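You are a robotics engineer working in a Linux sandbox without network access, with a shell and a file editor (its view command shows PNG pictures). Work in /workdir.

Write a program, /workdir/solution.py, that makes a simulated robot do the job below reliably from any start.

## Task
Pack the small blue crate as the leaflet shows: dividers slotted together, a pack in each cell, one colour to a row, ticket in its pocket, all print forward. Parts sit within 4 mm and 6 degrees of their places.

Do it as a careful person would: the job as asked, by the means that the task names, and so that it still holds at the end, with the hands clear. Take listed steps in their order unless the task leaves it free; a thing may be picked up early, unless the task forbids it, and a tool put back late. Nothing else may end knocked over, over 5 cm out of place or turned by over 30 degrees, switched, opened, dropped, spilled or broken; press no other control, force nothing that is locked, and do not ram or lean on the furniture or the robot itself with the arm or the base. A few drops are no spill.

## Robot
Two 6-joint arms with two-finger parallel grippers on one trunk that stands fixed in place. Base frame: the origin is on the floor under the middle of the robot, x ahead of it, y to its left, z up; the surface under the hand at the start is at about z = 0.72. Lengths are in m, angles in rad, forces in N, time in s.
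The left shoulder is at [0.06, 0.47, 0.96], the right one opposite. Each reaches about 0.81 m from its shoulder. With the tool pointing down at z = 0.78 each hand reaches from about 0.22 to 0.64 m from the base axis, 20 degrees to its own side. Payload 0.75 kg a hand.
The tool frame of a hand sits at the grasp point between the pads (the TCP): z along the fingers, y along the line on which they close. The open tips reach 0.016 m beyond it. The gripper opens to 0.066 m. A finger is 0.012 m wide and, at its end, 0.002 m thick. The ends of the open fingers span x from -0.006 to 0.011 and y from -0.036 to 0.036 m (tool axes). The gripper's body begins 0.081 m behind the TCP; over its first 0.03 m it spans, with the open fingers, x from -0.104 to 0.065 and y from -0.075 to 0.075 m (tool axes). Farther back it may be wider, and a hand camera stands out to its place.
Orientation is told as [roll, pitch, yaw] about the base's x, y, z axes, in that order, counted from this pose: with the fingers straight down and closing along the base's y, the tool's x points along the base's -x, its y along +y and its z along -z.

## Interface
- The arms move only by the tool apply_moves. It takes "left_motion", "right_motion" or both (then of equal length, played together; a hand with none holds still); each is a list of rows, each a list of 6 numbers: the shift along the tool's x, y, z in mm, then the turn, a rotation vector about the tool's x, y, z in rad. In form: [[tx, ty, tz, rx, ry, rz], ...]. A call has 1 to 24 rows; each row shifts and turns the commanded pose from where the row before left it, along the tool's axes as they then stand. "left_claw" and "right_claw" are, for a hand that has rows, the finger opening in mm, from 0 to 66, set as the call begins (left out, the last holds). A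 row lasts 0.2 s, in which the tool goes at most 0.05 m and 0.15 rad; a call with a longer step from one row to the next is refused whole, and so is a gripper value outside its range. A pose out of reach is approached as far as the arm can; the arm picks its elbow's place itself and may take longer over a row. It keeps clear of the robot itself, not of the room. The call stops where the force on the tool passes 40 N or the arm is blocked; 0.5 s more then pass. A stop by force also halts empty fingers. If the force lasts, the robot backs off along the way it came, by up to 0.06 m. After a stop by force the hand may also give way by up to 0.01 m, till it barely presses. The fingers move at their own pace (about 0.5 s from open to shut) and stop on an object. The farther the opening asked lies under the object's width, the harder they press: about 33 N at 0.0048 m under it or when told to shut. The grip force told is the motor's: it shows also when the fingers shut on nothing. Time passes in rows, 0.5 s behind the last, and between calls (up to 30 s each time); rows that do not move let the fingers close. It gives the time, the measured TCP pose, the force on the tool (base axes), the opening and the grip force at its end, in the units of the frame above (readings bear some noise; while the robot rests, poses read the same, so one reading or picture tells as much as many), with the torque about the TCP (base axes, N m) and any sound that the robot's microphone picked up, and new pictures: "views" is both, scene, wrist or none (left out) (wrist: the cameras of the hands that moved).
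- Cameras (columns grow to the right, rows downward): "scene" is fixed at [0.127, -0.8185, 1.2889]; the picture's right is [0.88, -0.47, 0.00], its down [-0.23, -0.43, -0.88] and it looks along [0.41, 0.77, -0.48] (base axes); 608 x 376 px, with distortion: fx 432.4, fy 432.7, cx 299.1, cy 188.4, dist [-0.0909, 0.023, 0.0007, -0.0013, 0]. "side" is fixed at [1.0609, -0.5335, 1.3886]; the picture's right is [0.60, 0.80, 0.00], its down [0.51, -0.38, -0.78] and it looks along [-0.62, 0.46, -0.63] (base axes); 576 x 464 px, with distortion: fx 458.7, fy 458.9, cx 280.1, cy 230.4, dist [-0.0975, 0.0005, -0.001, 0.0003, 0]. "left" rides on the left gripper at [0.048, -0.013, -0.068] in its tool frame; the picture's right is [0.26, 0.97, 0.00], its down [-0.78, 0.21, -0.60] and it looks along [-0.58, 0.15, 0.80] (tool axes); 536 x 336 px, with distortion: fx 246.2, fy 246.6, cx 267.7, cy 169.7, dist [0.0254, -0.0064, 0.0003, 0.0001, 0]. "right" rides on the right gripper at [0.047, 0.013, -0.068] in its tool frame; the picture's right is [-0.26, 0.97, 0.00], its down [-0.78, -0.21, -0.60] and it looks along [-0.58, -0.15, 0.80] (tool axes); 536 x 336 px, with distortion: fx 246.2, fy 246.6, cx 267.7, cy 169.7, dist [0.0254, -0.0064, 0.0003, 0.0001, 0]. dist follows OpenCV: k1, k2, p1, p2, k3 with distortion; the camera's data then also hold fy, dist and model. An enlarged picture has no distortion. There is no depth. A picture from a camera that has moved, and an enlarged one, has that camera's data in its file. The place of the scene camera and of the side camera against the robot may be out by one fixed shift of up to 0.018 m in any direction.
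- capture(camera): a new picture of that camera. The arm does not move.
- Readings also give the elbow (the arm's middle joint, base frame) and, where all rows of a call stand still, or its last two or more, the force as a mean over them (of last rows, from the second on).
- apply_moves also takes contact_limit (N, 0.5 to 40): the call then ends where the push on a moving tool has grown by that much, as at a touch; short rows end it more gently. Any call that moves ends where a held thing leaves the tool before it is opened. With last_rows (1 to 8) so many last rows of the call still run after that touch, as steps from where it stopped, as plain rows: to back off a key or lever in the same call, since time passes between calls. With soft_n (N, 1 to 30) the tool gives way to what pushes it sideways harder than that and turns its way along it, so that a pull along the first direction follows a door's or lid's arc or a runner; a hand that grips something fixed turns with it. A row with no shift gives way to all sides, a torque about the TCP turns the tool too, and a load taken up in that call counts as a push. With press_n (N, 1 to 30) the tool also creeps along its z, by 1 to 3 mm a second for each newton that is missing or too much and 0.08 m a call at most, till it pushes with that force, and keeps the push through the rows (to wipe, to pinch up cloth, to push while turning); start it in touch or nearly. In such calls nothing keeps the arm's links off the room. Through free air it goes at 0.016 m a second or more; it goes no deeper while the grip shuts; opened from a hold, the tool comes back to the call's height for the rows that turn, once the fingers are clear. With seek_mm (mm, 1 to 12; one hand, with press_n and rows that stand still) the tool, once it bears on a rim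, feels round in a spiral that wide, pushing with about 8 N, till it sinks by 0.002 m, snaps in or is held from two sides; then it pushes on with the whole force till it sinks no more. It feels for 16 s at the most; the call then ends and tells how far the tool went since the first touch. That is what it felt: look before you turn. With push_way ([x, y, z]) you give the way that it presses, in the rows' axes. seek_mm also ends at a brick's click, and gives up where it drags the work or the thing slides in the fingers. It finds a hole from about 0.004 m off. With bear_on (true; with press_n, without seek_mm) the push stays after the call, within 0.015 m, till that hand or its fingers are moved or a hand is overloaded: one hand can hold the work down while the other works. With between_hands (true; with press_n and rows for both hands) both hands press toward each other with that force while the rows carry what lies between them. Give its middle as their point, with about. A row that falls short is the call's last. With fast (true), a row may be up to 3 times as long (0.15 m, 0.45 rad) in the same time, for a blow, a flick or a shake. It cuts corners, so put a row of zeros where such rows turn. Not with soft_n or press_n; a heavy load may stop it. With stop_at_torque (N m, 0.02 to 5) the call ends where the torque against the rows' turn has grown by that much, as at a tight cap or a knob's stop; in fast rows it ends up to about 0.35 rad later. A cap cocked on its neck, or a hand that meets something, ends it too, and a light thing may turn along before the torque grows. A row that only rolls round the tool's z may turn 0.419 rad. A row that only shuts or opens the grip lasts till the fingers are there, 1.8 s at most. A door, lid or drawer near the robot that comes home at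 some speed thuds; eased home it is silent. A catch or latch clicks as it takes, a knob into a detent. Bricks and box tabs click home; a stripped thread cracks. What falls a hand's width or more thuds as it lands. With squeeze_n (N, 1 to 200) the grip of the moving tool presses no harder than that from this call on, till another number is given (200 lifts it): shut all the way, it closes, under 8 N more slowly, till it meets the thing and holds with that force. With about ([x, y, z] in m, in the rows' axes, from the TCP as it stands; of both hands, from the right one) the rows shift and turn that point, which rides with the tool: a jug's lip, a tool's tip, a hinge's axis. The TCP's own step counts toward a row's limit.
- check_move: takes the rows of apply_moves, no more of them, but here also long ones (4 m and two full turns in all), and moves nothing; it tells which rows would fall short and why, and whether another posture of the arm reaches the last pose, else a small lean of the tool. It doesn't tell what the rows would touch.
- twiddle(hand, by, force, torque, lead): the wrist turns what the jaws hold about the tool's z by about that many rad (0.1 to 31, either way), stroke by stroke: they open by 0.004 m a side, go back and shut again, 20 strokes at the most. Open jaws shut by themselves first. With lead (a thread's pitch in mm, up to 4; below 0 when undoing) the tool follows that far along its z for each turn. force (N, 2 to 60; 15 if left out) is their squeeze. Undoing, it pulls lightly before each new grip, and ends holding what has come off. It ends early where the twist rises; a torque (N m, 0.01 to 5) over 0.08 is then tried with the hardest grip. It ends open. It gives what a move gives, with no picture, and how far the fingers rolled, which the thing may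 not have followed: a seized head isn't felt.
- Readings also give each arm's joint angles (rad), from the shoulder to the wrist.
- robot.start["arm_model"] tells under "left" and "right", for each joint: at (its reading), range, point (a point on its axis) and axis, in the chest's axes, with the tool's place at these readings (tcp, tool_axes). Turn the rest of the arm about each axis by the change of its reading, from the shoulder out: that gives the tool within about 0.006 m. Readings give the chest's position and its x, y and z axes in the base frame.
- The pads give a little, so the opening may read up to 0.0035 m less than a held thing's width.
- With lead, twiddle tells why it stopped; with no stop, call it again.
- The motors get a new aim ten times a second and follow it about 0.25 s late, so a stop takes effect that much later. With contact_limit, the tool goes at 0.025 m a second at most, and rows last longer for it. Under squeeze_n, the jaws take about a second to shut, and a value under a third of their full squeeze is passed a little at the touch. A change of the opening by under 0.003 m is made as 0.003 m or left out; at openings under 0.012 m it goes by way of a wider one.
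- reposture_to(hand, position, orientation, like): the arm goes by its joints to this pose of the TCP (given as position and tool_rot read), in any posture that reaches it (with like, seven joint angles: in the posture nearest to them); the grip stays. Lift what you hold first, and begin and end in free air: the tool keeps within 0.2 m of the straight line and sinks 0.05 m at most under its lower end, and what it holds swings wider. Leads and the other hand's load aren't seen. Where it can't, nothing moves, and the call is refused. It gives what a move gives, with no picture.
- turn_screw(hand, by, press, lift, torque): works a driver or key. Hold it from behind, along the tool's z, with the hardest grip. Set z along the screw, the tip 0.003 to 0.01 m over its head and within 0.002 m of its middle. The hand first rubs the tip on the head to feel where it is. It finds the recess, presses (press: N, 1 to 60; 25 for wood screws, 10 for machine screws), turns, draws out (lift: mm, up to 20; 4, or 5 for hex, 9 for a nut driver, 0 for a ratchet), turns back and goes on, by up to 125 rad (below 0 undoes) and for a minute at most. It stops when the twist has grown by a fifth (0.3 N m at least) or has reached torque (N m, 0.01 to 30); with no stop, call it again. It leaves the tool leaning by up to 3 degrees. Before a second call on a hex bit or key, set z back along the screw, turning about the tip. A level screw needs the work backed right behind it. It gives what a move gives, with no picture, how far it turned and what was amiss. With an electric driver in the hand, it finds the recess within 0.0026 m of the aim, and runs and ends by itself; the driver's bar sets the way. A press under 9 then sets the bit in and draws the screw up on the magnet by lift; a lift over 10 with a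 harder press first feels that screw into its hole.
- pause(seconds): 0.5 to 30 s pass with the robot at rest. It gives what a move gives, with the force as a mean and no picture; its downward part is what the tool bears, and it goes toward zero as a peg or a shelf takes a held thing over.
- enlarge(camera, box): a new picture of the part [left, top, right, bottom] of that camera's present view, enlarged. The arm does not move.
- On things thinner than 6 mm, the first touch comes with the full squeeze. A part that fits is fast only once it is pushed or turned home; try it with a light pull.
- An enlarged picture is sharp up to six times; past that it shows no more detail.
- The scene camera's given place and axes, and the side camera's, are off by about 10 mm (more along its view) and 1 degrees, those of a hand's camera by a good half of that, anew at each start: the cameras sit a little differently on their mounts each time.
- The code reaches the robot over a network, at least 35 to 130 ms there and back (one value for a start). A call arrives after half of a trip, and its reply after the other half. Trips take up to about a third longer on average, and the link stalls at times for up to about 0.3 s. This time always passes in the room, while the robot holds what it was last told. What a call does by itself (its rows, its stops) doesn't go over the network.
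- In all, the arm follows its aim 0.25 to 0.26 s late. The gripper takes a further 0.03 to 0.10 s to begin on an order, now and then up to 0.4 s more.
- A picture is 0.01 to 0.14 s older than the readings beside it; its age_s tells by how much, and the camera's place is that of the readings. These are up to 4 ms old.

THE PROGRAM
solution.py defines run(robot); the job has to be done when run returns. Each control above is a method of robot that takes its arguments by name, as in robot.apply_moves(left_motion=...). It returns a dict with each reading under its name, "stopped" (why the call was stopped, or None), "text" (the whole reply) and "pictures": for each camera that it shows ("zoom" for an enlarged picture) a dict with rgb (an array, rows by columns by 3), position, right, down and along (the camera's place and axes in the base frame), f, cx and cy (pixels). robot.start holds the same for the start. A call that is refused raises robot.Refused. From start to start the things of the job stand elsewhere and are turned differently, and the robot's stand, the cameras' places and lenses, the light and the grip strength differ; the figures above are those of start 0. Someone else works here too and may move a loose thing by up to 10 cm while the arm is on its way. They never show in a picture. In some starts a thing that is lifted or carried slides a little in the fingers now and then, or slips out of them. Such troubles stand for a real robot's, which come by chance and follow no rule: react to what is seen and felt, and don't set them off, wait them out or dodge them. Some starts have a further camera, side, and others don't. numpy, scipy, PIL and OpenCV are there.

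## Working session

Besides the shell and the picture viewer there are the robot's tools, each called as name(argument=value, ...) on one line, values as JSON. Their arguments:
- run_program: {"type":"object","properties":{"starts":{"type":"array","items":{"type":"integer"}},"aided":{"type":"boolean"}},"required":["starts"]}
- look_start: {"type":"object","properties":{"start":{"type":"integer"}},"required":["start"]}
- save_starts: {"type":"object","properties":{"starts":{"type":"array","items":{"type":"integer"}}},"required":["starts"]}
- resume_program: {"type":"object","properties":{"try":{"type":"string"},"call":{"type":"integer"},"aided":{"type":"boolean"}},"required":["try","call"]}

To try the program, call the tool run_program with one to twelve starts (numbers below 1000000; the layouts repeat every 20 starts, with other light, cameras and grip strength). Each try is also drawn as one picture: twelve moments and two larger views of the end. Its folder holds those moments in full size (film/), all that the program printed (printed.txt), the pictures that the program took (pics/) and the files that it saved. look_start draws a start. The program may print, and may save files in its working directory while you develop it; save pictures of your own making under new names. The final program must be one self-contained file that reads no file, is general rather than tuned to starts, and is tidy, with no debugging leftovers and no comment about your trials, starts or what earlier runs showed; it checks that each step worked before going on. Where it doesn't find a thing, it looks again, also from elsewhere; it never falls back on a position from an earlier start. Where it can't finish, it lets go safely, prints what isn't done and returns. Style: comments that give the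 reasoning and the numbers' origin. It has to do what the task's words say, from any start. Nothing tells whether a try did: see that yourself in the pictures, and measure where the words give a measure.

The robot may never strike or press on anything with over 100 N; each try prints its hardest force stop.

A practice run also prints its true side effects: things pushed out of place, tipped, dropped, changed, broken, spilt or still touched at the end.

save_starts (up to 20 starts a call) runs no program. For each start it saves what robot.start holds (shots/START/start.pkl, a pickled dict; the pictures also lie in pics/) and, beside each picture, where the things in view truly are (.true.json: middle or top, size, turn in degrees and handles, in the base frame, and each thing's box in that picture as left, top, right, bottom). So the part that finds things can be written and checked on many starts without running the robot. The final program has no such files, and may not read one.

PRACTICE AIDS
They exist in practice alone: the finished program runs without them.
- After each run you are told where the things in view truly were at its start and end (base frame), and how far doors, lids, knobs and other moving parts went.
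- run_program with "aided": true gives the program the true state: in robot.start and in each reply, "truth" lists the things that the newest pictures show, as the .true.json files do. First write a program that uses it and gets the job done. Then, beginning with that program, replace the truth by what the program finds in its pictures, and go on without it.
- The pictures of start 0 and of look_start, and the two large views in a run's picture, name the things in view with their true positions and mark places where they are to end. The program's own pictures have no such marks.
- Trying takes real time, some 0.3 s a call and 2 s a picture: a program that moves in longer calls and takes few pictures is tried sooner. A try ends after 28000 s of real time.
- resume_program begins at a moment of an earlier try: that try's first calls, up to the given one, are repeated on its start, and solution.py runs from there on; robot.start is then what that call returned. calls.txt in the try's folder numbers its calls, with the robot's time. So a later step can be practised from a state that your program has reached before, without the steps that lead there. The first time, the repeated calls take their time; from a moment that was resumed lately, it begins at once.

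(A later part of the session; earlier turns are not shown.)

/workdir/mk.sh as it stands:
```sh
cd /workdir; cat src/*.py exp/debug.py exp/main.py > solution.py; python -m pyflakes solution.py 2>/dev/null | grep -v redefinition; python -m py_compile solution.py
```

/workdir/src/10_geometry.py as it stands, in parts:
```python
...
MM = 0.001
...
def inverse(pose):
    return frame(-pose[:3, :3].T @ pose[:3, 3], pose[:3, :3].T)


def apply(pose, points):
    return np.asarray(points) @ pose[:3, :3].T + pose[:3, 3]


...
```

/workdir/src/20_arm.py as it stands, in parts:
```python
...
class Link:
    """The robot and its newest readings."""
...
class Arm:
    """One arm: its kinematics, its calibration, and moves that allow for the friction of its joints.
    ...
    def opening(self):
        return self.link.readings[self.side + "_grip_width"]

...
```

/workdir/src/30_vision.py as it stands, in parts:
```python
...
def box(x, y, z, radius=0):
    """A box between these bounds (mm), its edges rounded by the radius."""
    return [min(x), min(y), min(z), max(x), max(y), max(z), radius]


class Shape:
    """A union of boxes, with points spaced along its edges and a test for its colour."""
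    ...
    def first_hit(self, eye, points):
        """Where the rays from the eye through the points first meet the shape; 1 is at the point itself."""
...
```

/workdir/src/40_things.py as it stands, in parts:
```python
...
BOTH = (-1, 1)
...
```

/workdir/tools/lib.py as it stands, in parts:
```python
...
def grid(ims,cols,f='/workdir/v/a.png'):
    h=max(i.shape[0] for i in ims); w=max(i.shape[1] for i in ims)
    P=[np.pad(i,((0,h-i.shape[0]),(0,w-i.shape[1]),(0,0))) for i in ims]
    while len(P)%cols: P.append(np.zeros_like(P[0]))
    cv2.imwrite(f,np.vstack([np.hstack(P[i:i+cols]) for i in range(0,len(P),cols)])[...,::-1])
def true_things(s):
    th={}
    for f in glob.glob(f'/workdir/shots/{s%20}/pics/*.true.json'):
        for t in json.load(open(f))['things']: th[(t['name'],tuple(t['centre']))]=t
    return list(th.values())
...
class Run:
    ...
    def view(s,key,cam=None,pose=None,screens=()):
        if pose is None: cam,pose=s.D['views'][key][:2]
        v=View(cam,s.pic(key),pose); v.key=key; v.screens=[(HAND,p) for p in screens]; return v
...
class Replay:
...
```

```bash
cd /workdir; cat src/80_hands.py src/90_job.py exp/debug.py exp/main.py; ls tools runs; cat tools/u7.py tools/u8.py tools/legs.py
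```

```text
# ---------------------------------------------------------------------------
# Handling: every move toward a thing is steered by a fresh measurement
# ---------------------------------------------------------------------------

BACKED_OFF = frame([0.018, 0, -0.06])   # from here a hand's camera sees what lies before its fingers


class Missing(Trouble):
    """A thing is not where it was last seen."""


class Hand:
    """An arm at work, while the other one stands off and watches."""

    def __init__(self, bench, arm):
        self.bench, self.eyes, self.arm = bench, bench.eyes, arm
        self.other, = (other for other in self.eyes.arms.values() if other is not arm)
        self.part = self.grip = None

    def make_room(self, *places):
        other, target = self.other, apply(self.bench.crate, [0, 0, 0.18])
        aside = max(0.45, *(other.outward * place[1, 3] + 0.42 for place in places), other.outward * target[1] + 0.5)
        eye = np.array([0.36, other.outward * aside, 1.1])
        other.travel(other.looking(eye, target, np.arctan2(*(target - eye)[1::-1])))
        other.set_fingers(66)

    def views_of(self, part):
        """Pictures of a part and the crate from all cameras, each placed anew by the crate in its picture."""
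        bench = self.bench
        for _ in range(2):
            points = np.r_[apply(bench.crate, CRATE_HULL.edges[:, :3]), apply(part.pose, part.kind.shape.edges[:, :3])]
            views = [self.eyes.look(self.arm.side)]
            views += [self.eyes.look(camera, points) for camera in (self.other.side, *self.eyes.fixed)]
            for view in views[1:]:
                view.screens = [(HAND, self.arm.tool())]
            if bench.track_crate(views):
                break
        for view in views:
            found = fit_camera(view, bench.crate, 1, (3, 2), bench.part_solids())
            if found.share > 0.3 and found.count > 60:
                view.pose = bench.crate @ inverse(found.pose) @ view.pose
        return views

    def measure_standing(self, part):
        views = self.views_of(part) if self.bench.holds(part.pose) else [self.eyes.look(self.arm.side)]
        found = fit_standing(views, part.kind, part.pose, self.bench.solids(part), 3)
        say('   stands', _sh(inverse(part.pose) @ found.pose), '%.2f %.2f/%d' % (found.share, found.least_share, found.count))
        if found.share < 0.4 or found.count < 12:
            raise Missing(f"a {part.kind.name} is not where it was")
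        part.pose = found.pose

    def measure_held(self):
        """Find how the part sits in the fingers: it may have slid and turned between them, but hardly across."""
        part, kind = self.part, self.part.kind
        change = untwist(inverse(self.grip) @ self.meant) * [1, 0, 1, 0, 1, 0]
        grip = self.meant @ inverse(twist(change))
        part.pose = self.arm.tool() @ inverse(grip)
        views, pinch = self.views_of(part), frame(apply(grip, [0, 0, PINCH]))
        found = []
        for doubt, reaches in ((2, (6, 3, 2)), (7, (18, 10, 5, 2)), (14, (35, 18, 10, 5, 2))):
            spread = spread_about(pinch, [doubt, 1, doubt], [0.4, doubt, 0.7])
            found.append(fit_sheet(views, kind.pinched, part.pose, spread, reaches, self.bench.solids(part)))
            if found[-1].share > 0.55 and found[-1].least_share > 0.3:
                break
        best = found[np.argmax([one.share * one.count * 0.87 ** number for number, one in enumerate(found)])]
        self.note = '%d %.2f %.2f/%d' % (doubt, best.share, best.least_share, best.count)
        if best.share < 0.4 or best.count < 20:
            raise Missing(f"a {kind.name} is not in the fingers {self.note}")
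        part.pose, self.grip = best.pose, inverse(best.pose) @ self.arm.tool()

    def take(self, part, grip):
        arm = self.arm
        arm.set_fingers(26)
        arm.travel(aloft(arm, part.pose, grip))
        arm.slide(part.pose @ grip @ BACKED_OFF)
        self.measure_standing(part)
        arm.slide(part.pose @ grip @ frame([0, 0, -0.035]), part.pose @ grip)
        arm.settle(part.pose @ grip, [0, 0, PINCH], 1.5 * MM)
        arm.set_fingers(0)
        self.part, self.grip, self.meant, part.home = part, inverse(part.pose) @ arm.tool(), grip, None
        arm.slide(raised(part.pose, HOVER - part.pose[2, 3]) @ grip, aloft(arm, part.pose, grip), free=False)

    def lower(self, place, stages):
        """Lower the part by stages. It goes on only where it is seen to be in line, and back where it has caught."""
        arm, kind, stage = self.arm, self.part.kind, 0
        arm.travel(aloft(arm, self.bench.crate @ place, self.grip))
        self.measure_held()
        say('   aloft grip', _sh(inverse(self.meant) @ self.grip), self.note)
        for _ in range(14):
            height, play = np.multiply(stages[stage], MM)
            goal = raised(place, height - place[2, 3])
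            tool = self.bench.crate @ goal @ self.grip
            arm.slide(raised(tool, max(arm.tool()[2, 3] - tool[2, 3] - 0.02, 0)), tool,
                      row=CREEP if stage else SLOW, free=stage == 0)
            if play < 3 * MM:
                arm.settle(tool, apply(inverse(self.grip), kind.foot), 0.8 * play)
            self.measure_held()
            miss = apply(inverse(self.bench.crate @ goal) @ self.part.pose, kind.foot) - kind.foot
            say('   stage', stage, _sh(inverse(self.bench.crate @ goal) @ self.part.pose), '| grip', _sh(inverse(self.meant) @ self.grip), self.note)
            if miss[:, 2].max() > 5 * MM:
                stage = max(stage - 1, 0)
            elif abs(miss[:, :2]).max() < play:
                if stage == len(stages) - 1:
                    return
                stage += 1
        raise Trouble(f"a {kind.name} does not go in")

    def let_go(self):
        arm, part = self.arm, self.part
        arm.set_fingers(14)
        self.part = None
        arm.slide(arm.tool() @ frame([0, 0, -0.035]), arm.tool() @ BACKED_OFF)
        try:
            arm.set_fingers(26)
            self.measure_standing(part)
        finally:
            arm.slide(aloft(arm, part.pose, self.meant), row=FAST, free=False)

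    def slide_crate(self, grip, goal):
        arm, bench = self.arm, self.bench
        self.make_room(bench.crate @ grip, goal @ grip)
        arm.set_fingers(30)
        arm.travel(aloft(arm, bench.crate, grip))
        arm.slide(raised(bench.crate, 0.06) @ grip)
        bench.track_crate([self.eyes.look(camera) for camera in self.eyes.arms])
        arm.slide(raised(bench.crate, 0.04) @ grip, bench.crate @ grip)
        arm.set_fingers(0)
        arm.slide(goal @ grip, row=CREEP, free=False)
        bench.set_crate(arm.tool() @ inverse(grip))
        arm.slide(arm.tool(), free=False)
        arm.set_fingers(30)
        arm.slide(raised(bench.crate, 0.06) @ grip, aloft(arm, bench.crate, grip))
        bench.track_crate([self.eyes.look(camera) for camera in self.eyes.arms])


# ---------------------------------------------------------------------------
# The job
# ---------------------------------------------------------------------------

class Job:
    def __init__(self, robot):
        link = Link(robot)
        self.arms = {side: Arm(link, side) for side in ("right", "left")}
        self.eyes = Eyes(link, self.arms)
        self.bench = Bench(self.eyes)
        self.planner = Planner(self.bench, self.arms)
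        self.hands = {arm: Hand(self.bench, arm) for arm in self.arms.values()}

    def prepare(self):
        bench, eyes = self.bench, self.eyes
        bench.crate, views = eyes.calibrate(eyes.first_sight(), bench.random)
        bench.survey(views)
        for arm in self.arms.values():
            eyes.park(arm)
        eyes.place_fixed(bench.crate, bench.part_solids())

    def carry(self, route):
        bench, part = self.bench, route.part
        for leg in route.legs:
            hand, place = self.hands[leg.arm], inverse(bench.crate) @ leg.goal
            say(part.kind.name, leg.arm.side, 'from', _sh(part.pose), 'to', _sh(place), 'grip', _sh(leg.grip))
            hand.make_room(part.pose, leg.goal)
            hand.take(part, leg.grip)
            hand.lower(place, part.kind.stages if leg is route.legs[-1] else [(1, 4)])
            hand.let_go()
            say('   rests', _sh(inverse(bench.crate @ place) @ part.pose))
        part.home = route.home

    def step(self):
        bench, planner = self.bench, self.planner
        kinds = [kind for kind in KINDS if bench.vacant(kind)]
        route = planner.next_route(kinds[0], 0.07)
        if route is None or (not any(part.home is not None for part in bench.parts) and not planner.works_out(bench.crate, kinds, 0.1)):
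            leg = planner.crate_shift(kinds) or planner.crate_shift(kinds[:1])
            say('shift', leg.arm.side, _sh(bench.crate), '->', _sh(leg.goal), _sh(leg.grip))
            self.hands[leg.arm].slide_crate(leg.grip, leg.goal)
            say('   now', _sh(bench.crate))
        else:
            self.carry(route)

import pickle, time, traceback
DBG=dict(calls=[],fits=[],views={},ev=[]); _n=[0]
def _sh(M): v=untwist(M); return ' '.join('%.1f'%x for x in np.r_[v[:3]*1000,np.degrees(v[3:])])
def _name(s):
    for k,v in globals().items():
        if v is s: return k
        if getattr(v,'shape',None) is s: return k+'.shape'
        if getattr(v,'pinched',None) is s: return k+'.pinched'
        if getattr(v,'solid',None) is s: return k+'.solid'
LOG=[]
def say(*a): LOG.append(' '.join(map(str,('[%d]'%_n[0],*a))))
def _wrap(owner,name):
    def deco(f):
        old=owner[name] if isinstance(owner,dict) else getattr(owner,name)
        new=lambda *a,**k:f(old,*a,**k)
        if isinstance(owner,dict): owner[name]=new
        else: setattr(owner,name,new)
    return deco
@_wrap(Link,'call')
def _(old,s,name,**k):
    r=old(s,name,**k); _n[0]+=1
    DBG['calls'].append((_n[0],name,k,{a:b for a,b in r.items() if a!='pictures'}))
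    if r.get('stopped'): say('STOPPED',r['stopped'])
    for l in r['text'].split('\n'):
        if 'sound' in l or 'heard' in l: say('SOUND',l)
    return r
@_wrap(View,'__init__')
def _(old,s,camera,picture,pose):
    old(s,camera,picture,pose); s.n=_n[0]; s.key=(0,camera)
@_wrap(Eyes,'look')
def _(old,s,camera,*a,**k):
    v=old(s,camera,*a,**k); v.key=(_n[0],'zoom' if DBG['calls'][-1][1]=='enlarge' else camera); DBG['views'][v.key]=(camera,v.pose.copy(),{h:a.tool() for h,a in s.arms.items()}); return v
@_wrap(globals(),'fit')
def _(old,views,shape,pose,spread,reaches,others=(),outline_only=False):
    F=old(views,shape,pose,spread,reaches,others,outline_only)
    DBG['fits'].append(dict(n=_n[0],views=[(v.key,v.camera,v.pose.copy(),[p for s,p in v.screens]) for v in views],shape=_name(shape),pose=pose,spread=spread,reaches=reaches,others=[(_name(s),p) for s,p in others],outline_only=outline_only,out=F.pose,share=F.share,count=F.count))
    return F
def dump(): pickle.dump(DBG,open('dbg.pkl','wb'))
@_wrap(Link,'__init__')
def _(old,s,robot):
    old(s,robot); DBG['start']={a:b for a,b in robot.start.items() if a!='pictures'}; DBG['cams']=list(robot.start['pictures'])
def state_of(J):
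    B=J.bench
    return dict(n=_n[0],t=J.eyes.link.readings['time_s'],crate=B.crate,parts=[(KINDS.index(p.kind),p.pose,None if p.home is None else [h is p.home for h in p.kind.homes].index(True)) for p in B.parts],bare=B.bare,stands=[p for s,p in B.stands],fixed=dict(J.eyes.fixed),arms={h:(a.errors.copy(),a.lead_errors.copy(),a.command.copy()) for h,a in J.arms.items()})
def restore(J,S):
    B=J.bench; B.crate=S['crate']; B.bare=S['bare']; B.stands=[(STAND,p) for p in S['stands']]; J.eyes.fixed=S['fixed']; B.parts=[]; _n[0]=S['n']
    for k,p,h in S['parts']:
        B.parts.append(Part(KINDS[k],p)); B.parts[-1].home=None if h is None else KINDS[k].homes[h]
    for h,a in J.arms.items(): a.errors,a.lead_errors,a.command=S['arms'][h]
def run(robot):
    J=Job(robot); DBG['states']=[]
    try:
        J.prepare(); say('crate',_sh(J.bench.crate),len(J.bench.parts))
        bad=0
        for i in range(24):
            DBG['states'].append(state_of(J)); dump()
            if not any(J.bench.vacant(k) for k in KINDS): break
            try: J.step()
            except Missing as e:
                say('MISSING',e); bad+=1
                if bad>2 or any(h.part for h in J.hands.values()): raise
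                for a in J.arms.values():
                    if a.tool()[2,3]<.94: a.slide(raised(a.tool(),.96-a.tool()[2,3]),free=False)
                J.bench.survey()
        for a in J.arms.values(): J.eyes.park(a)
        print('DONE')
    except Exception: say(traceback.format_exc()); print(traceback.format_exc().split('\n')[-2])
    finally:
        dump(); open('log.txt','w').write('\n'.join(LOG)); print('\n'.join(l[:150] for l in LOG if any(w in l for w in('STOPPED','SOUND','MISSING','LOST'))))
runs:
002_start1
003_start10
004_start14
005_start14
006_start1
006_start10
006_start12
006_start16
006_start4
006_start9
007_start4
008_start0
009_start25
009_start4
009_start48
010_start20
010_start23
010_start38
010_start45
010_start50
010_start59
010_start71
010_start82
011_start0
011_start11
011_start12
011_start15
011_start3
011_start5
012_start12
012_start5
013_start100
013_start101
013_start102
013_start104
013_start107
013_start108

tools:
bench.pkl
common.py
cp.pkl
ed.py
f1.py
f2.py
f3.py
legs.py
lib.py
m1.pkl
m1.py
m10.py
m11.py
m2.py
m3.py
m4.py
m5.py
m6.py
m7.py
m8.pkl
m8.py
m9.py
mont.py
proto.py
reach.py
sheet.py
show.py
survey.pkl
t1.py
t2.py
t3.py
t4.py
t5.py
t6.py
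tab.py
u1.py
u2.py
u3.py
u4.py
u5.py
u6.py
u7.py
u8.py
w1.py
w2.py
w3.py
w4.py
w5.py
w6.py
w7.py
from lib import *
for nm in sys.argv[1:]:
    R=Run(nm); L=Link(Replay(R)); arms={h:Arm(L,h) for h in('right','left')}; E=Eyes(L,arms)
    for h in arms: arms[h].errors=R.D['errors'][h]
    B=Bench(E); B.crate=R.D['crate']; B.parts=[Part(k,p) for k,p in truth_in(R,B.crate)]
    B.map_table([R.view(k) for k in R.D['left']+R.D['right']]+[R.view(*k) for k in R.D['cal']])
    P=Planner(B,arms); t=time.time(); s=nm
    for n,k in enumerate(KINDS):
        if not P.works_out(B.crate,KINDS if n==0 else [k],.1):
            leg=P.crate_shift(KINDS[n:]) or P.crate_shift([k])
            if leg: s+=f'\n  shift {leg.arm.side} {sh(leg.grip)[:3]} {(sh(leg.goal)-sh(B.crate))[[0,1,5]]} {time.time()-t:.0f}s'; B.set_crate(leg.goal)
        while B.loose(k):
            r=P.next_route(k,.07); r.part.pose,r.part.home=B.crate@r.home,r.home
            s+=f" {k.name[:1]}:"+'>'.join(f"{l.arm.side[0].upper()}{-np.degrees(np.arcsin(l.grip[2,0])):+.0f}" for l in r.legs)+f"({r.cost:.0f})"
    print(s)
from lib import *
for nm in sys.argv[1:]:
    R=Run(nm); L=Link(Replay(R)); arms={h:Arm(L,h) for h in('right','left')}; E=Eyes(L,arms)
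    for h in arms: arms[h].errors=R.D['errors'][h]
    bench=B=Bench(E); start=B.crate=R.D['crate']; B.parts=[Part(k,p) for k,p in truth_in(R,B.crate)]
    B.map_table([R.view(k) for k in R.D['left']+R.D['right']]+[R.view(*k) for k in R.D['cal']])
    steps = np.array(list(itertools.product(np.arange(-10, 5) * 0.015, np.arange(-8, 9) * 0.015,np.arange(-4, 5) * 12 * DEG)))
    steps = steps[np.argsort(np.linalg.norm(steps * [1, 1, 0.12], axis=1))[1:]]
    paths = np.array([[upright(*start[:2, 3] + share * step[:2], TABLE, yaw_of(start) + share * step[2]) for share in (0.33, 0.67, 1)] for step in steps])
    outline = apply_each(paths, CRATE_HULL.edges[CRATE_HULL.edges[:, 2] > 0.085, :3][::3] * [1.04, 1.1, 0.5])
    k=(bench.is_bare(outline) & ~touches(outline, B.part_solids(), 0.005)).all((1, 2)); paths=paths[k]; steps=steps[k]; print(nm,len(paths),steps.min(0),steps.max(0),arms['right'].errors[0])
    for kind in KINDS:
        print(kind.name,[[round(float(grip_costs(a,kind,p.pose,.1,B.solids(p)).min()),1) for a in arms.values()] for p in B.loose(kind)])
        for home in kind.homes:
            print('   ',[(int(np.isfinite(c).sum()),round(float(c.min()),1),(steps[c.argmin()]/[MM,MM,DEG]).round()) for a in arms.values() for c in[grip_costs(a,kind,paths[:,-1]@home,.15).min(1)]])
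    M=np.array([[np.isfinite(grip_costs(a,kind,paths[:,-1]@home,.13)).any(1) for a in arms.values()] for kind in KINDS for home in kind.homes])
    for i in np.flatnonzero(M[:4,0].all(0)): print((steps[i]/[MM,MM,DEG]).round(),''.join('-RLB'[r+2*l] for r,l in M[:,:,i]))
from lib import *
import re
for nm in sys.argv[1:]:
  for d in sorted(glob.glob(f'/workdir/runs/*{nm}*')):
    out=[];cur=None
    for l in open(d+'/log.txt'):
        m=re.match(r'\[(\d+)\] (\w).* (left|right) from .* to (.*) grip (.*)',l)
        if m:
            g=np.array(m[5].split(),float); T=rotation(g[3:]*DEG); to=np.array(m[4].split(),float); cur=[f"{m[1]}{m[2]}{m[3][0].upper()}{-np.degrees(np.arcsin(T[2,0])):+.0f}{'s' if abs(g[0])>15 else ''}{'_' if to[2]<3 else ''}".replace('-0','').replace('+0',''),0,'']; out.append(cur)
        elif ' stage ' in l: cur[1]+=1
        elif ' rests ' in l:
            r=np.array(l.split('rests')[1].split(),float); cur[2]='' if '_' in cur[0] or abs(r[:3]).max()<1.5 else '(%.1f,%.1f,%.1f)'%tuple(r[:3])
        elif ' shift ' in l: out.append(['SHIFT','',''])
        elif 'MISSING' in l or 'TROUBLE' in l or 'LOST' in l: out.append([l.strip()[:70],'',''])
    print(d.split('/')[-1],' '.join(f'{a}:{b}{c}' for a,b,c in out))
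```

```bash
cd /workdir; cat tools/lib.py; cat /tmp/p.py; sh mk.sh; time python tools/u8.py 011_start3 011_start11 2>&1 | cut -c1-220 | head -120
```

```text
import glob,pickle,json,time,sys,types
for _f in sorted(glob.glob('/workdir/src/*.py')): exec(compile(open(_f).read(),_f,'exec'))
np.set_printoptions(precision=2,suppress=True,linewidth=190)
I4=np.eye(4)
def sh(M): v=untwist(M); return np.round(np.r_[v[:3]*1000,np.degrees(v[3:])],2)
def told(p):
    U,_,V=np.linalg.svd(np.column_stack([p['right'],p['down'],p['along']])); return frame(p['position'],U@V)
def loadpic(f):
    p=json.load(open(f[:-4]+'.json')); p['rgb']=cv2.imread(f)[...,::-1].copy(); return p
def draw(view,fits,s=1.5,txt=''):
    im=cv2.resize(view.rgb.astype(np.uint8),None,fx=s,fy=s,interpolation=cv2.INTER_CUBIC)
    for F in fits:
        if F is None: continue
        k=np.array([v is view for v in F.edges.view],bool)
        for p,e in zip(view.project(apply(F.pose,F.edges.points[k])),F.matched[k]): cv2.circle(im,tuple(np.round(((p+.5)*s-.5)*8).astype(int)),8,(0,255,0) if e else (255,0,255),-1,cv2.LINE_AA,3)
    cv2.putText(im,txt,(3,14),0,.5,(0,255,255),1)
    return im
def grid(ims,cols,f='/workdir/v/a.png'):
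    h=max(i.shape[0] for i in ims); w=max(i.shape[1] for i in ims)
    P=[np.pad(i,((0,h-i.shape[0]),(0,w-i.shape[1]),(0,0))) for i in ims]
    while len(P)%cols: P.append(np.zeros_like(P[0]))
    cv2.imwrite(f,np.vstack([np.hstack(P[i:i+cols]) for i in range(0,len(P),cols)])[...,::-1])
def true_things(s):
    th={}
    for f in glob.glob(f'/workdir/shots/{s%20}/pics/*.true.json'):
        for t in json.load(open(f))['things']: th[(t['name'],tuple(t['centre']))]=t
    return list(th.values())
def true_pose(t):
    return frame([*t['centre'][:2],t['foot_top_z'][0]],[0,0,t['yaw']*DEG])@frame([0,.0045*(t['name']=='small crate'),0])
class Run:
    def __init__(s,name):
        s.dir=sorted(glob.glob(f'/workdir/runs/*{name}'))[-1]; s.start=int(s.dir.split('start')[1]); s.D=pickle.load(open(s.dir+'/dbg.pkl','rb')); s.calls=s.D['calls']; s.fits=s.D['fits']
    def pic(s,key):
        if key[0]==0: return loadpic(f'{s.dir}/pics/000_{key[1]}.png')
        fs=sorted((int(f.split('/')[-1].split('_')[0]),f) for f in glob.glob(s.dir+'/pics/*.png')); fs=[f for n,f in fs if n]
        f=fs[list(s.D['views']).index(key)]; assert key[1] in f.split('/')[-1]; return loadpic(f)
    def view(s,key,cam=None,pose=None,screens=()):
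        if pose is None: cam,pose=s.D['views'][key][:2]
        v=View(cam,s.pic(key),pose); v.key=key; v.screens=[(HAND,p) for p in screens]; return v
    def refit(s,f,**k):
        views=[s.view(*v) for v in f['views']]
        a=dict(shape=eval(f['shape']),pose=f['pose'],spread=f['spread'],reaches=f['reaches'],others=[(eval(n),p) for n,p in f['others'] if n],outline_only=f['outline_only']); a.update(k)
        return views,fit(views,**a)
class Replay:
    Refused=KeyError
    def __init__(s,R):
        s.R=R; s.i=0
        s.start=dict(R.D.get('start') or pickle.load(open(f'/workdir/shots/{R.start%20}/start.pkl','rb')))
        if 'start' in R.D: s.start['pictures']={c:R.pic((0,c)) for c in R.D['cams']}
    def nxt(s,name):
        C=s.R.calls
        if name=='apply_moves':
            if s.i<len(C) and C[s.i][1]==name: s.i+=1
            return dict(C[s.i-1][3],stopped=None)
        while C[s.i][1]=='apply_moves': s.i+=1
        n,nm,k,r=C[s.i]; s.i+=1; c='zoom' if nm=='enlarge' else k['camera']
        return dict(r,pictures={c:s.R.pic((n,c))})
    def __getattr__(s,name): return lambda **k:s.nxt(name)
NM={'long divider':LONG,'short divider':SHORT,'garlic pack':GREEN,'salted pack':YELLOW,'chilli pack':RED,'order ticket':TICKET}
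def truth_in(R,C):
    TT=true_things(R.start); T=true_pose([t for t in TT if t['name']=='small crate'][0])
    return [(NM[t['name']],C@inverse(T)@true_pose(t)) for t in TT if t['name'] in NM]
import sys; sys.path.insert(0,'/workdir/tools')
from lib import *
import lib
on=Planner.next_route
def nr(s,k,r):
    x=on(s,k,r)
    if x is None: print('   fail',sh(s.bench.crate)[[0,1,5]],k.name,len(s.bench.loose(k)),r)
    return x
Planner.next_route=nr
exec(open('/workdir/tools/u7.py').read())
011_start3 267 [-0.12 -0.04 -0.84] [0.06 0.06 0.84] [-0.02  0.    0.    0.04 -0.01 -0.01]
long divider [[0.2, inf], [0.1, inf]]
    [(84, 1.0, array([-120.,  -45.,    0.])), (157, 0.2, array([-120.,   15.,    0.]))]
    [(45, 2.4, array([-120.,  -45.,    0.])), (118, 0.5, array([-120.,   15.,    0.]))]
short divider [[0.0, inf], [0.0, inf]]
    [(40, 2.3, array([-45., -30.,  48.])), (246, 0.0, array([-120.,   15.,    0.]))]
    [(114, 0.5, array([-120.,  -45.,    0.])), (123, 0.8, array([-45.,  30., -48.]))]
green pack [[inf, 0.0], [inf, 0.2], [inf, 0.0]]
    [(60, 1.8, array([-45., -30., -48.])), (118, 0.7, array([-60.,   0.,  36.]))]
    [(0, inf, array([  0., -15.,   0.])), (140, 0.0, array([-75.,  15.,  12.]))]
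    [(137, 0.2, array([-45., -30., -48.])), (56, 2.5, array([-120.,   15.,    0.]))]
yellow pack [[inf, 0.0], [inf, 0.0], [inf, 0.0]]
    [(110, 0.8, array([-120.,  -45.,    0.])), (155, 0.2, array([-105.,   15.,    0.]))]
    [(7, 3.2, array([-120.,  -45.,    0.])), (168, 0.0, array([-45.,  15.,  12.]))]
    [(178, 0.0, array([-120.,  -45.,    0.])), (102, 1.4, array([-120.,   15.,    0.]))]
red pack [[inf, 0.0], [inf, 0.0], [inf, 0.0]]
    [(161, 0.2, array([-120.,  -45.,    0.])), (197, 0.0, array([-105.,   15.,    0.]))]
    [(47, 1.7, array([-120.,  -45.,    0.])), (203, 0.0, array([-15.,  15.,   0.]))]
    [(217, 0.0, array([-75., -45.,   0.])), (161, 0.5, array([-45.,  30., -48.]))]
ticket [[0.0, inf]]
    [(186, 0.1, array([-120.,  -45.,    0.])), (251, 0.0, array([-75.,  15., -12.]))]
[-75. -45.   0.] BBBRLLRBLBBBBB
[-90. -45.   0.] BBBRBLRBBBBBBB
[-105.  -30.    0.] BBBRBLBBBBBBBB
[-105.  -45.    0.] BBBRBLBBBBBBBB
[-120.  -30.    0.] BBBRBLBBBBBBBB
[-120.  -45.    0.] BBBRBLBBBBBBBB
011_start11 186 [-0.09 -0.04 -0.84] [0.06 0.03 0.84] [ 0.01  0.01 -0.01 -0.04  0.01  0.02]
long divider [[0.0, inf], [0.0, inf]]
    [(139, 0.3, array([-75., -45.,   0.])), (166, 0.0, array([-90.,  15.,   0.]))]
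    [(94, 1.1, array([-75., -45.,   0.])), (137, 0.2, array([-90.,  15.,   0.]))]
short divider [[0.0, inf], [0.0, inf]]
    [(65, 1.3, array([-15., -15.,  48.])), (186, 0.0, array([-60.,  15.,   0.]))]
    [(140, 0.2, array([-75., -45.,   0.])), (104, 0.6, array([-75.,  15., -12.]))]
green pack [[inf, 0.0], [inf, 0.0], [inf, 0.0]]
    [(96, 0.7, array([-15., -30., -48.])), (135, 0.2, array([-45.,  15.,  12.]))]
    [(20, 3.4, array([-15., -30., -48.])), (145, 0.0, array([-15.,  15.,   0.]))]
    [(123, 0.0, array([-15., -30., -48.])), (100, 1.3, array([-90.,  15.,   0.]))]
yellow pack [[inf, 0.0], [inf, 0.0], [inf, 0.0]]
    [(136, 0.2, array([-75., -45.,   0.])), (156, 0.0, array([-75.,  15.,   0.]))]
    [(58, 1.9, array([-75., -45.,   0.])), (158, 0.0, array([  0., -15.,   0.]))]
    [(153, 0.0, array([-45., -15., -12.])), (141, 0.7, array([-90.,  15.,   0.]))]
red pack [[inf, 0.0], [inf, 0.0], [inf, 0.0]]
    [(169, 0.0, array([-75., -45.,   0.])), (179, 0.0, array([-15.,  15., -12.]))]
    [(110, 0.8, array([-75., -45.,   0.])), (180, 0.0, array([  0., -15.,   0.]))]
    [(170, 0.0, array([-15., -15.,   0.])), (180, 0.2, array([-75.,  15., -12.]))]
ticket [[0.0, inf]]
    [(185, 0.0, array([-45., -30.,  12.])), (186, 0.0, array([-15.,  15.,   0.]))]
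[-15. -15.   0.] BBBRBLBBBBBBBB
[  0. -30.   0.] BBBRBLRBBBBBBB
[-15. -30.   0.] BBBRBLBBBBBBBB
[-30. -15.   0.] BBBBBLBBBBBBBB
[-30. -30.   0.] BBBRBLBBBBBBBB
[-45. -15.   0.] BBBBBLBBBBBBBB
[-45. -30.   0.] BBBRBLBBBBBBBB
[-45. -30.  12.] BBBRBLBBBBBBBB
[-60.   0.   0.] BBBBBLBBBBBBBB
[-60. -15.   0.] BBBBBLBBBBBBBB
[-45. -45.   0.] BBBRBBBBBBBBBB
[-60. -15.  12.] BBBRBLBBBBBBBB
[-60. -30.   0.] BBBRBBBBBBBBBB
[-45. -45.  12.] BBBRBLBBBBBBBB
[-60. -30.  12.] BBBRBLBBBBBBBB
[-75.   0.   0.] BBBBBLBBBBBBBB
[-60. -45.   0.] BBBRBBBBBBBBBB
[-75. -15.   0.] BBBBBBBBBBBBBB
[-75. -30.   0.] BBBBBBBBBBBBBB
[-75. -45.   0.] BBBRBBBBBBBBBB
[-90.   0.   0.] BBBBBBBBBBBBBB
[-90. -15.   0.] BBBBBBBBBBBBBB
[-90. -30.   0.] BBBBBBBBBBBBBB
real	0m6.930s
user	0m6.920s
sys	0m0.160s
```

```bash
cd /workdir; python - <<'E'
import sys; sys.path.insert(0,'tools')
from lib import *
ims=[]
for s in (3,11):
    for c in ('scene','side'):
        f=glob.glob(f'shots/{s}/pics/*{c}.png')
        if f: ims.append(cv2.imread(f[0])[...,::-1])
    for t in true_things(s): print(s,t['name'],np.round(t['centre'],3),t['yaw'],t.get('size'))
grid(ims,2)
for s in range(20):
    T=true_things(s); print(s,[ (t['name'][:5],*np.round(t['centre'][:2],2).tolist(),round(t['yaw'])) for t in T if t['name'] in('small crate','order ticket')])
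E
```

```text
3 small crate [0.55 0.04 0.76] -83.0 [0.292, 0.178, 0.088]
3 long divider [ 0.53 -0.18  0.77] 5.0 [0.274, 0.003, 0.07]
3 short divider [ 0.53 -0.26  0.77] 5.0 [0.151, 0.003, 0.07]
3 long divider [ 0.53 -0.22  0.77] 5.0 [0.274, 0.003, 0.07]
3 short divider [ 0.54 -0.3   0.77] 5.0 [0.151, 0.003, 0.07]
3 order ticket [ 0.54 -0.34  0.77] 5.0 [0.068, 0.002, 0.072]
3 garlic pack [0.48 0.4  0.79] -73.0 [0.087, 0.042, 0.136]
3 garlic pack [0.59 0.32 0.79] -72.0 [0.087, 0.042, 0.136]
3 garlic pack [0.37 0.48 0.79] -75.0 [0.087, 0.042, 0.136]
3 salted pack [0.52 0.53 0.79] -69.0 [0.087, 0.042, 0.136]
3 salted pack [0.44 0.27 0.79] -70.0 [0.087, 0.042, 0.136]
3 salted pack [0.45 0.5  0.79] -72.0 [0.087, 0.042, 0.136]
3 chilli pack [0.41 0.38 0.79] -69.0 [0.087, 0.042, 0.136]
3 chilli pack [0.51 0.3  0.79] -75.0 [0.087, 0.042, 0.136]
3 chilli pack [0.56 0.42 0.79] -70.0 [0.087, 0.042, 0.136]
3 flavour tray [0.48 0.4  0.73] -72.0 [0.32, 0.25, 0.015]
11 small crate [0.47 0.04 0.76] -82.0 [0.292, 0.178, 0.088]
11 long divider [ 0.49 -0.18  0.77] 14.0 [0.274, 0.003, 0.07]
11 short divider [ 0.51 -0.25  0.77] 14.0 [0.151, 0.003, 0.07]
11 long divider [ 0.5  -0.21  0.77] 14.0 [0.274, 0.003, 0.07]
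11 short divider [ 0.52 -0.29  0.77] 14.0 [0.151, 0.003, 0.07]
11 order ticket [ 0.53 -0.33  0.77] 14.0 [0.068, 0.002, 0.072]
11 garlic pack [0.44 0.39 0.79] -83.0 [0.087, 0.042, 0.136]
11 garlic pack [0.53 0.29 0.79] -82.0 [0.087, 0.042, 0.136]
11 garlic pack [0.34 0.48 0.79] -85.0 [0.087, 0.042, 0.136]
11 salted pack [0.5  0.5  0.79] -79.0 [0.087, 0.042, 0.136]
11 salted pack [0.38 0.27 0.79] -80.0 [0.087, 0.042, 0.136]
11 salted pack [0.42 0.49 0.79] -82.0 [0.087, 0.042, 0.136]
11 chilli pack [0.36 0.37 0.79] -79.0 [0.087, 0.042, 0.136]
11 chilli pack [0.45 0.28 0.79] -85.0 [0.087, 0.042, 0.136]
11 chilli pack [0.52 0.4  0.79] -80.0 [0.087, 0.042, 0.136]
11 flavour tray [0.44 0.39 0.73] -82.0 [0.32, 0.25, 0.015]
0 [('small', 0.53, -0.1, -92), ('order', 0.54, -0.47, 8)]
1 [('small', 0.42, -0.11, -9), ('order', 0.51, -0.46, 19)]
2 [('small', 0.42, -0.08, -25), ('order', 0.49, -0.43, 9)]
3 [('small', 0.55, 0.04, -83), ('order', 0.54, -0.34, 5)]
4 [('small', 0.43, -0.1, -86), ('order', 0.44, -0.48, -2)]
5 [('small', 0.47, -0.2, 4), ('order', 0.49, -0.52, -8)]
6 [('small', 0.41, -0.01, -86), ('order', 0.4, -0.39, 7)]
7 [('small', 0.41, -0.12, 18), ('order', 0.45, -0.48, 6)]
8 [('small', 0.47, -0.1, -89), ('order', 0.44, -0.48, -2)]
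9 [('small', 0.38, -0.15, 166), ('order', 0.39, -0.49, 5)]
10 [('small', 0.38, 0.02, 16), ('order', 0.42, -0.33, 13)]
11 [('small', 0.47, 0.04, -82), ('order', 0.53, -0.33, 14)]
12 [('small', 0.35, -0.03, -174), ('order', 0.39, -0.43, 10)]
13 [('small', 0.42, -0.09, -163), ('order', 0.46, -0.44, 1)]
14 [('small', 0.4, -0.05, -85), ('order', 0.4, -0.43, 7)]
15 [('small', 0.45, -0.06, 177), ('order', 0.44, -0.44, 6)]
16 [('small', 0.36, -0.01, -83), ('order', 0.38, -0.38, -1)]
17 [('small', 0.36, -0.13, -7), ('order', 0.42, -0.47, 4)]
18 [('small', 0.41, 0.03, 8), ('order', 0.42, -0.39, -11)]
19 [('small', 0.42, 0.01, -177), ('order', 0.43, -0.33, 3)]
```

View /workdir/v/a.png

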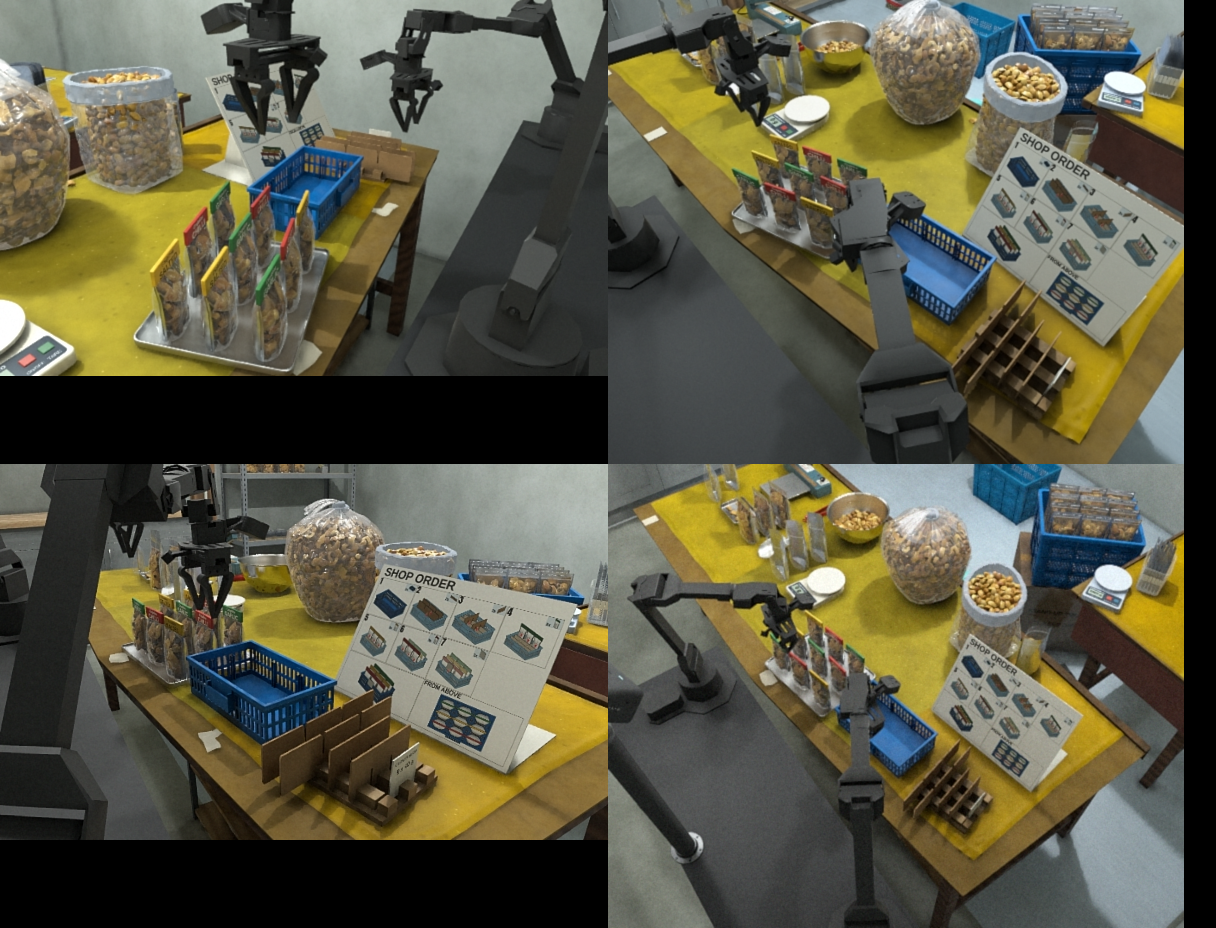

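```bash
cd /workdir; cat > tools/x1.py <<'E'
from lib import *
R=Run('013_start101'); S=R.D['states'][0]
L=Link(Replay(R)); arms={h:Arm(L,h) for h in('right','left')}
for h in arms: arms[h].errors=S['arms'][h][0]
def fingers(op):
    B=[]
    for s in BOTH:
        for z in range(16,-60,-6):
            d=16-z+3
            B.append(box((-4-0.17*d,10+0.13*d),(s*(op/2-1),s*(op/2+2+0.26*d)),(z-6,z)))
    return Shape(B,spacing=100)
ims=[]
for cam in('right','left'):
  for want in (2,26,66):
    ks=[k for k,v in R.D['views'].items() if k[1]==cam and abs(R.calls[k[0]-1][3].get(cam+'_grip_width',R.calls[k[0]-2][3].get(cam+'_grip_width',9))/MM-want)<4]
    k=ks[len(ks)//2]; v=R.view(k); tool=R.D['views'][k][2][cam]
    op=R.calls[k[0]-2][3].get(cam+'_grip_width')/MM
    px=np.dstack(np.meshgrid(*map(np.arange,v.size))).reshape(-1,2).astype(float)
    fl=cv2.undistortPoints(((px-v.centre)/v.focal)[:,None],np.eye(3),v.distortion)[:,0]
    M=inverse(tool)@v.pose
    hit=np.isfinite(fingers(op).first_hit(M[:3,3],apply(M,np.c_[fl,np.ones(len(fl))]))).reshape(v.size[::-1]).astype(np.uint8)
    im=v.rgb.astype(np.uint8).copy(); cv2.drawContours(im,cv2.findContours(hit,0,1)[0],-1,(0,255,0),1); cv2.putText(im,'%s %.1f'%(k,op),(3,14),0,.5,(255,0,0),1); ims.append(im)
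grid(ims,3)
E
python tools/x1.py
```

```text
(no output)
```

View /workdir/v/a.png

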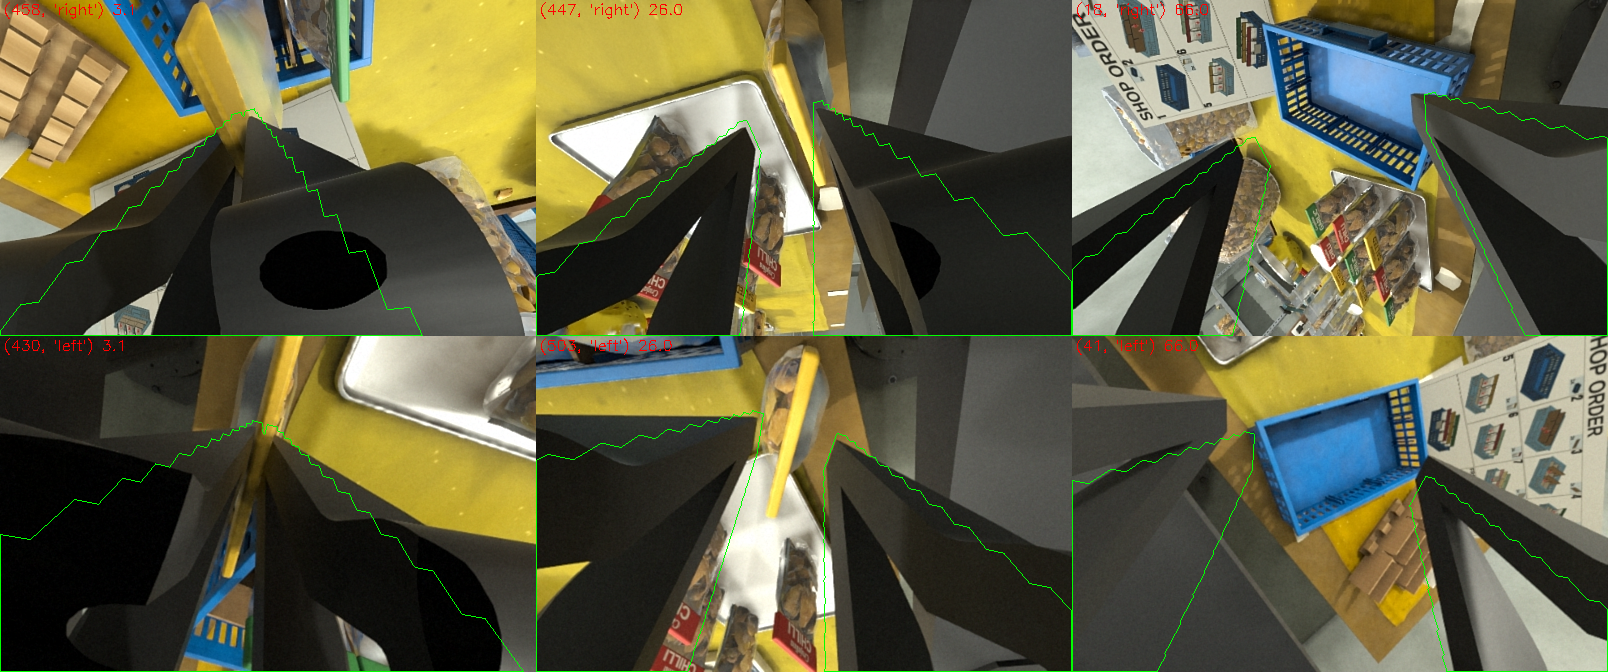

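```bash
cd /workdir; ls runs/013_start101 runs/013_start101/film | head -50; du -sh runs; df -h . | tail -1; cat runs/013_start101/printed.txt | tail -5; python tools/legs.py 013_
```

```text
runs/013_start101:
calls.txt
dbg.pkl
film
film.png
log.txt
pics
printed.txt
solution.py

runs/013_start101/film:
00_0s.png
01_47s.png
02_90s.png
03_155s.png
04_235s.png
05_333s.png
06_417s.png
07_580s.png
08_802s.png
09_990s.png
10_1160s.png
11_1318s.png
1.5G	runs
/dev/vda        252G  3.0G   79G   4% /
<run_path>.Stopped: the right arm was stopped: stopped in row 3 (right hand): the force on the tool passed its limit at 46 N (the readings are from after the stop); the commanded pose is now the measured one
[808] STOPPED stopped in row 3 (right hand): the force on the tool passed its limit at 46 N (the readings are from after the stop); the commanded pose
013_start100 78lR-12:7(-2.3,0.4,0.1) 146lR-12:6 204sR-24:3(3.5,-0.6,0.1) 246sR-12:3(3.0,-0.5,0.1) 284gL_:1 308gR-48s:14
013_start101 74lR:4 123lR:4 172sR:3(-1.8,-0.3,0.4) 210sR:3(1.8,-0.2,0.2) 249gL_:1 274gR+24:3 316gL+36:4(-1.7,0.4,0.3) 362gL+12:5 413yL_:2 443yR+12:3 480yL_:1 504yR:3 541yL+36:3 580rL_:1 602rR:3 641rL_:1 666rR:3 702rL_:1 725rR:3 764tR:4
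013_start102 77lR+12:4 126lR:4 168sR-12:4 213sR:3(-2.5,-0.4,0.1) 248gL+48:3 290gL-24:3 331gL:3(1.6,0.6,0.4) 373yL_:1 396yR+24:4 441yL+24s:3(0.1,-1.5,0.4) 479yL+12:3 521rL_:1 543rR+12:3(0.9,1.5,0.2) 581rL+36s:3 618rL+24:3 654tR:8
013_start104 
013_start107 76lR:6 127lR:6 181sR-12:5(-1.6,0.4,0.2) 229sR:9(-2.7,-0.2,0.2) 301gL_:1 325gR+24:3 363gL_:3 397gR:3 433gL_:1 457gR:1 [480] MISSING a green pack is not in the fingers 14 0.38 0.28/76:
013_start108 77lR-12:4 121lR:4 170sR-12:7(-3.1,-0.7,0.2) 228sR:3(2.8,0.4,0.1) 268gL+36s:3(-0.1,-1.9,0.2) 308gL_:1 333gR-24:3 376gL_:1 399gR:3 435yL+24s:4 479yR-36:3 516yL_:1 539yR:3 577rL+24:4(2.9,-0.5,0.3) 625rL_:1 648rR:3 689rL_:1 714rR:4(2.2,-1.1,0.3) 757tR:13
```

```bash
cd /workdir; grep -E "aloft|stage| from " runs/013_start108/log.txt | awk '{ if ($0 ~ / from /) print substr($0,1,24); else {s=$0; sub(/.*grip/,"",s); split(s,a," "); if (a[1]^2+a[3]^2>16 || a[5]^2>9) print "    ",$1,$2,$3,s} }' | head -70
```

```text
[77] long divider right 
[121] long divider right
     [138] aloft grip  9.6 0.0 4.1 0.2 -0.2 0.4 2 0.79 0.43/671
     [145] stage 0  9.6 -0.0 4.1 0.2 -0.1 0.4 2 0.80 0.44/646
     [152] stage 1  9.5 0.1 4.1 0.2 -0.2 0.3 2 0.80 0.43/573
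     [157] stage 2  9.6 0.1 3.9 0.1 -0.1 0.4 2 0.80 0.43/526
     [162] stage 3  9.2 -0.1 4.1 0.2 0.1 0.4 2 0.77 0.38/381
[170] short divider righ
     [183] aloft grip  7.9 -0.1 -4.1 -0.2 -1.2 0.3 2 0.73 0.31/479
     [190] stage 0  7.7 -0.1 -3.9 -0.1 -1.1 0.2 2 0.76 0.35/423
     [195] stage 1  8.3 -0.1 -5.8 -0.2 -2.3 0.2 2 0.77 0.38/350
     [200] stage 2  10.1 0.6 -4.2 -0.1 -2.1 0.3 7 0.72 0.31/188
     [205] stage 1  8.4 0.1 -6.4 -0.1 -1.9 0.2 2 0.75 0.36/359
     [210] stage 2  9.5 0.2 -4.7 -0.1 -1.9 0.3 7 0.77 0.31/200
     [215] stage 1  8.5 0.0 -6.6 -0.1 -2.0 0.3 2 0.74 0.36/357
     [220] stage 2  10.5 -0.1 -5.8 -0.2 -1.9 0.3 14 0.82 0.34/205
[228] short divider righ
     [243] aloft grip  6.7 -0.0 -2.6 -0.1 -0.2 0.3 2 0.76 0.58/488
     [250] stage 0  6.3 -0.1 -2.4 -0.0 -0.2 0.2 2 0.76 0.58/473
     [255] stage 1  6.5 0.2 -2.6 -0.1 -0.3 0.2 2 0.80 0.56/342
     [260] stage 2  6.3 0.2 -2.7 0.1 -0.6 -0.4 2 0.76 0.41/169
[268] green pack left fr
[308] green pack left fr
[333] green pack right f
[376] green pack left fr
     [389] aloft grip  -0.5 0.3 -12.6 -0.1 -1.1 0.0 7 0.62 0.45/88
     [394] stage 0  -0.5 -0.0 -13.0 -0.1 -1.6 0.0 2 0.75 0.59/163
[399] green pack right f
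[435] yellow pack left f
[479] yellow pack right 
[516] yellow pack left f
[539] yellow pack right 
[577] red pack left from
[625] red pack left from
[648] red pack right fro
[689] red pack left from
[714] red pack right fro
[757] ticket right from 
     [780] stage 0  0.4 0.0 -9.4 -0.0 -0.9 0.3 2 0.70 0.45/185
     [785] stage 1  0.5 0.2 -9.7 -0.0 -0.9 0.2 2 0.74 0.44/109
     [795] stage 2  0.4 0.1 -8.9 -0.1 -0.5 0.2 2 0.57 0.31/68
     [804] stage 1  0.9 0.1 -8.9 0.1 -0.6 -0.0 2 0.66 0.36/94
     [814] stage 2  0.6 0.0 -6.3 0.0 -0.8 0.0 14 0.58 0.24/68
     [823] stage 1  1.0 -0.0 -6.5 -0.0 -0.6 0.1 2 0.63 0.33/89
[876] STOPPED stopped in
<run_path>.Stopped: the 
```

```bash
cd /workdir; cat > tools/x2.py <<'E'
from lib import *
for nm in sys.argv[1:]:
    R=Run(nm); s=''
    for n,name,k,r in R.calls:
        for h in('left','right'):
            if k.get(h+'_claw')==0:
                w=[c[3][h+'_grip_width']/MM for c in R.calls[n-1:n+8] if c[1]=='apply_moves'][:4]; s+=' %s%s/%.0f'%(h[0],','.join('%.1f'%x for x in w[::3]),r[h+'_grip_force'])
    print(nm,s)
print(R.calls[100][3]['text'])
E
python tools/x2.py 013_start101 013_start102 013_start108 013_start107; grep -l "claw" exp/*.py
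```

```text
013_start101  r1.8,1.8/33 r1.8,1.8/33 r1.8,1.8/33 r1.8,1.8/33 l3.1,3.1/33 r3.1,3.1/33 l3.1,3.1/33 l3.1,3.1/33 l3.1,3.1/33 r3.1,3.1/33 l3.1,3.1/33 r3.1,3.1/32 l3.1,3.1/32 l3.1,3.1/34 r3.1,3.1/33 l3.1,3.1/33 r3.1,3.1/33 l3.1,3.1/33 r3.1,3.1/33 r1.1,1.1/33
013_start102  r1.8,1.8/32 r1.8,1.8/32 r1.8,1.8/31 r1.8,1.8/31 l3.2,3.0/32 l3.0,3.0/32 l3.0,3.0/32 l3.0,3.0/32 r3.0,3.0/32 l3.0,3.0/32 l3.0,3.0/32 l3.0,3.0/32 r3.0,3.0/32 l3.0,3.0/32 l3.0,3.0/32 r1.3,1.3/32
013_start108  r1.9,1.9/33 r1.9,1.9/33 r1.9,1.9/33 r1.9,1.9/33 l3.2,3.2/33 l2.9,2.9/33 r2.9,2.9/33 l2.9,2.9/33 r2.9,2.9/33 l2.9,2.9/33 r2.9,2.9/33 l2.9,2.9/33 r2.9,2.9/32 l2.9,2.9/33 l2.9,2.9/33 r2.9,2.9/33 l2.9,2.9/33 r2.9,2.9/33 r1.3,1.3/33
013_start107  r1.9,1.9/31 r1.9,1.9/30 r1.9,1.9/31 r1.9,1.9/30 l3.0,3.0/31 r3.0,3.0/31 l3.0,3.0/31 r3.0,3.0/31 l3.0,3.0/31 r3.0,3.0/31
taken
exp/base.py
exp/e1.py
exp/e2.py
exp/e3.py
exp/e5.py
```

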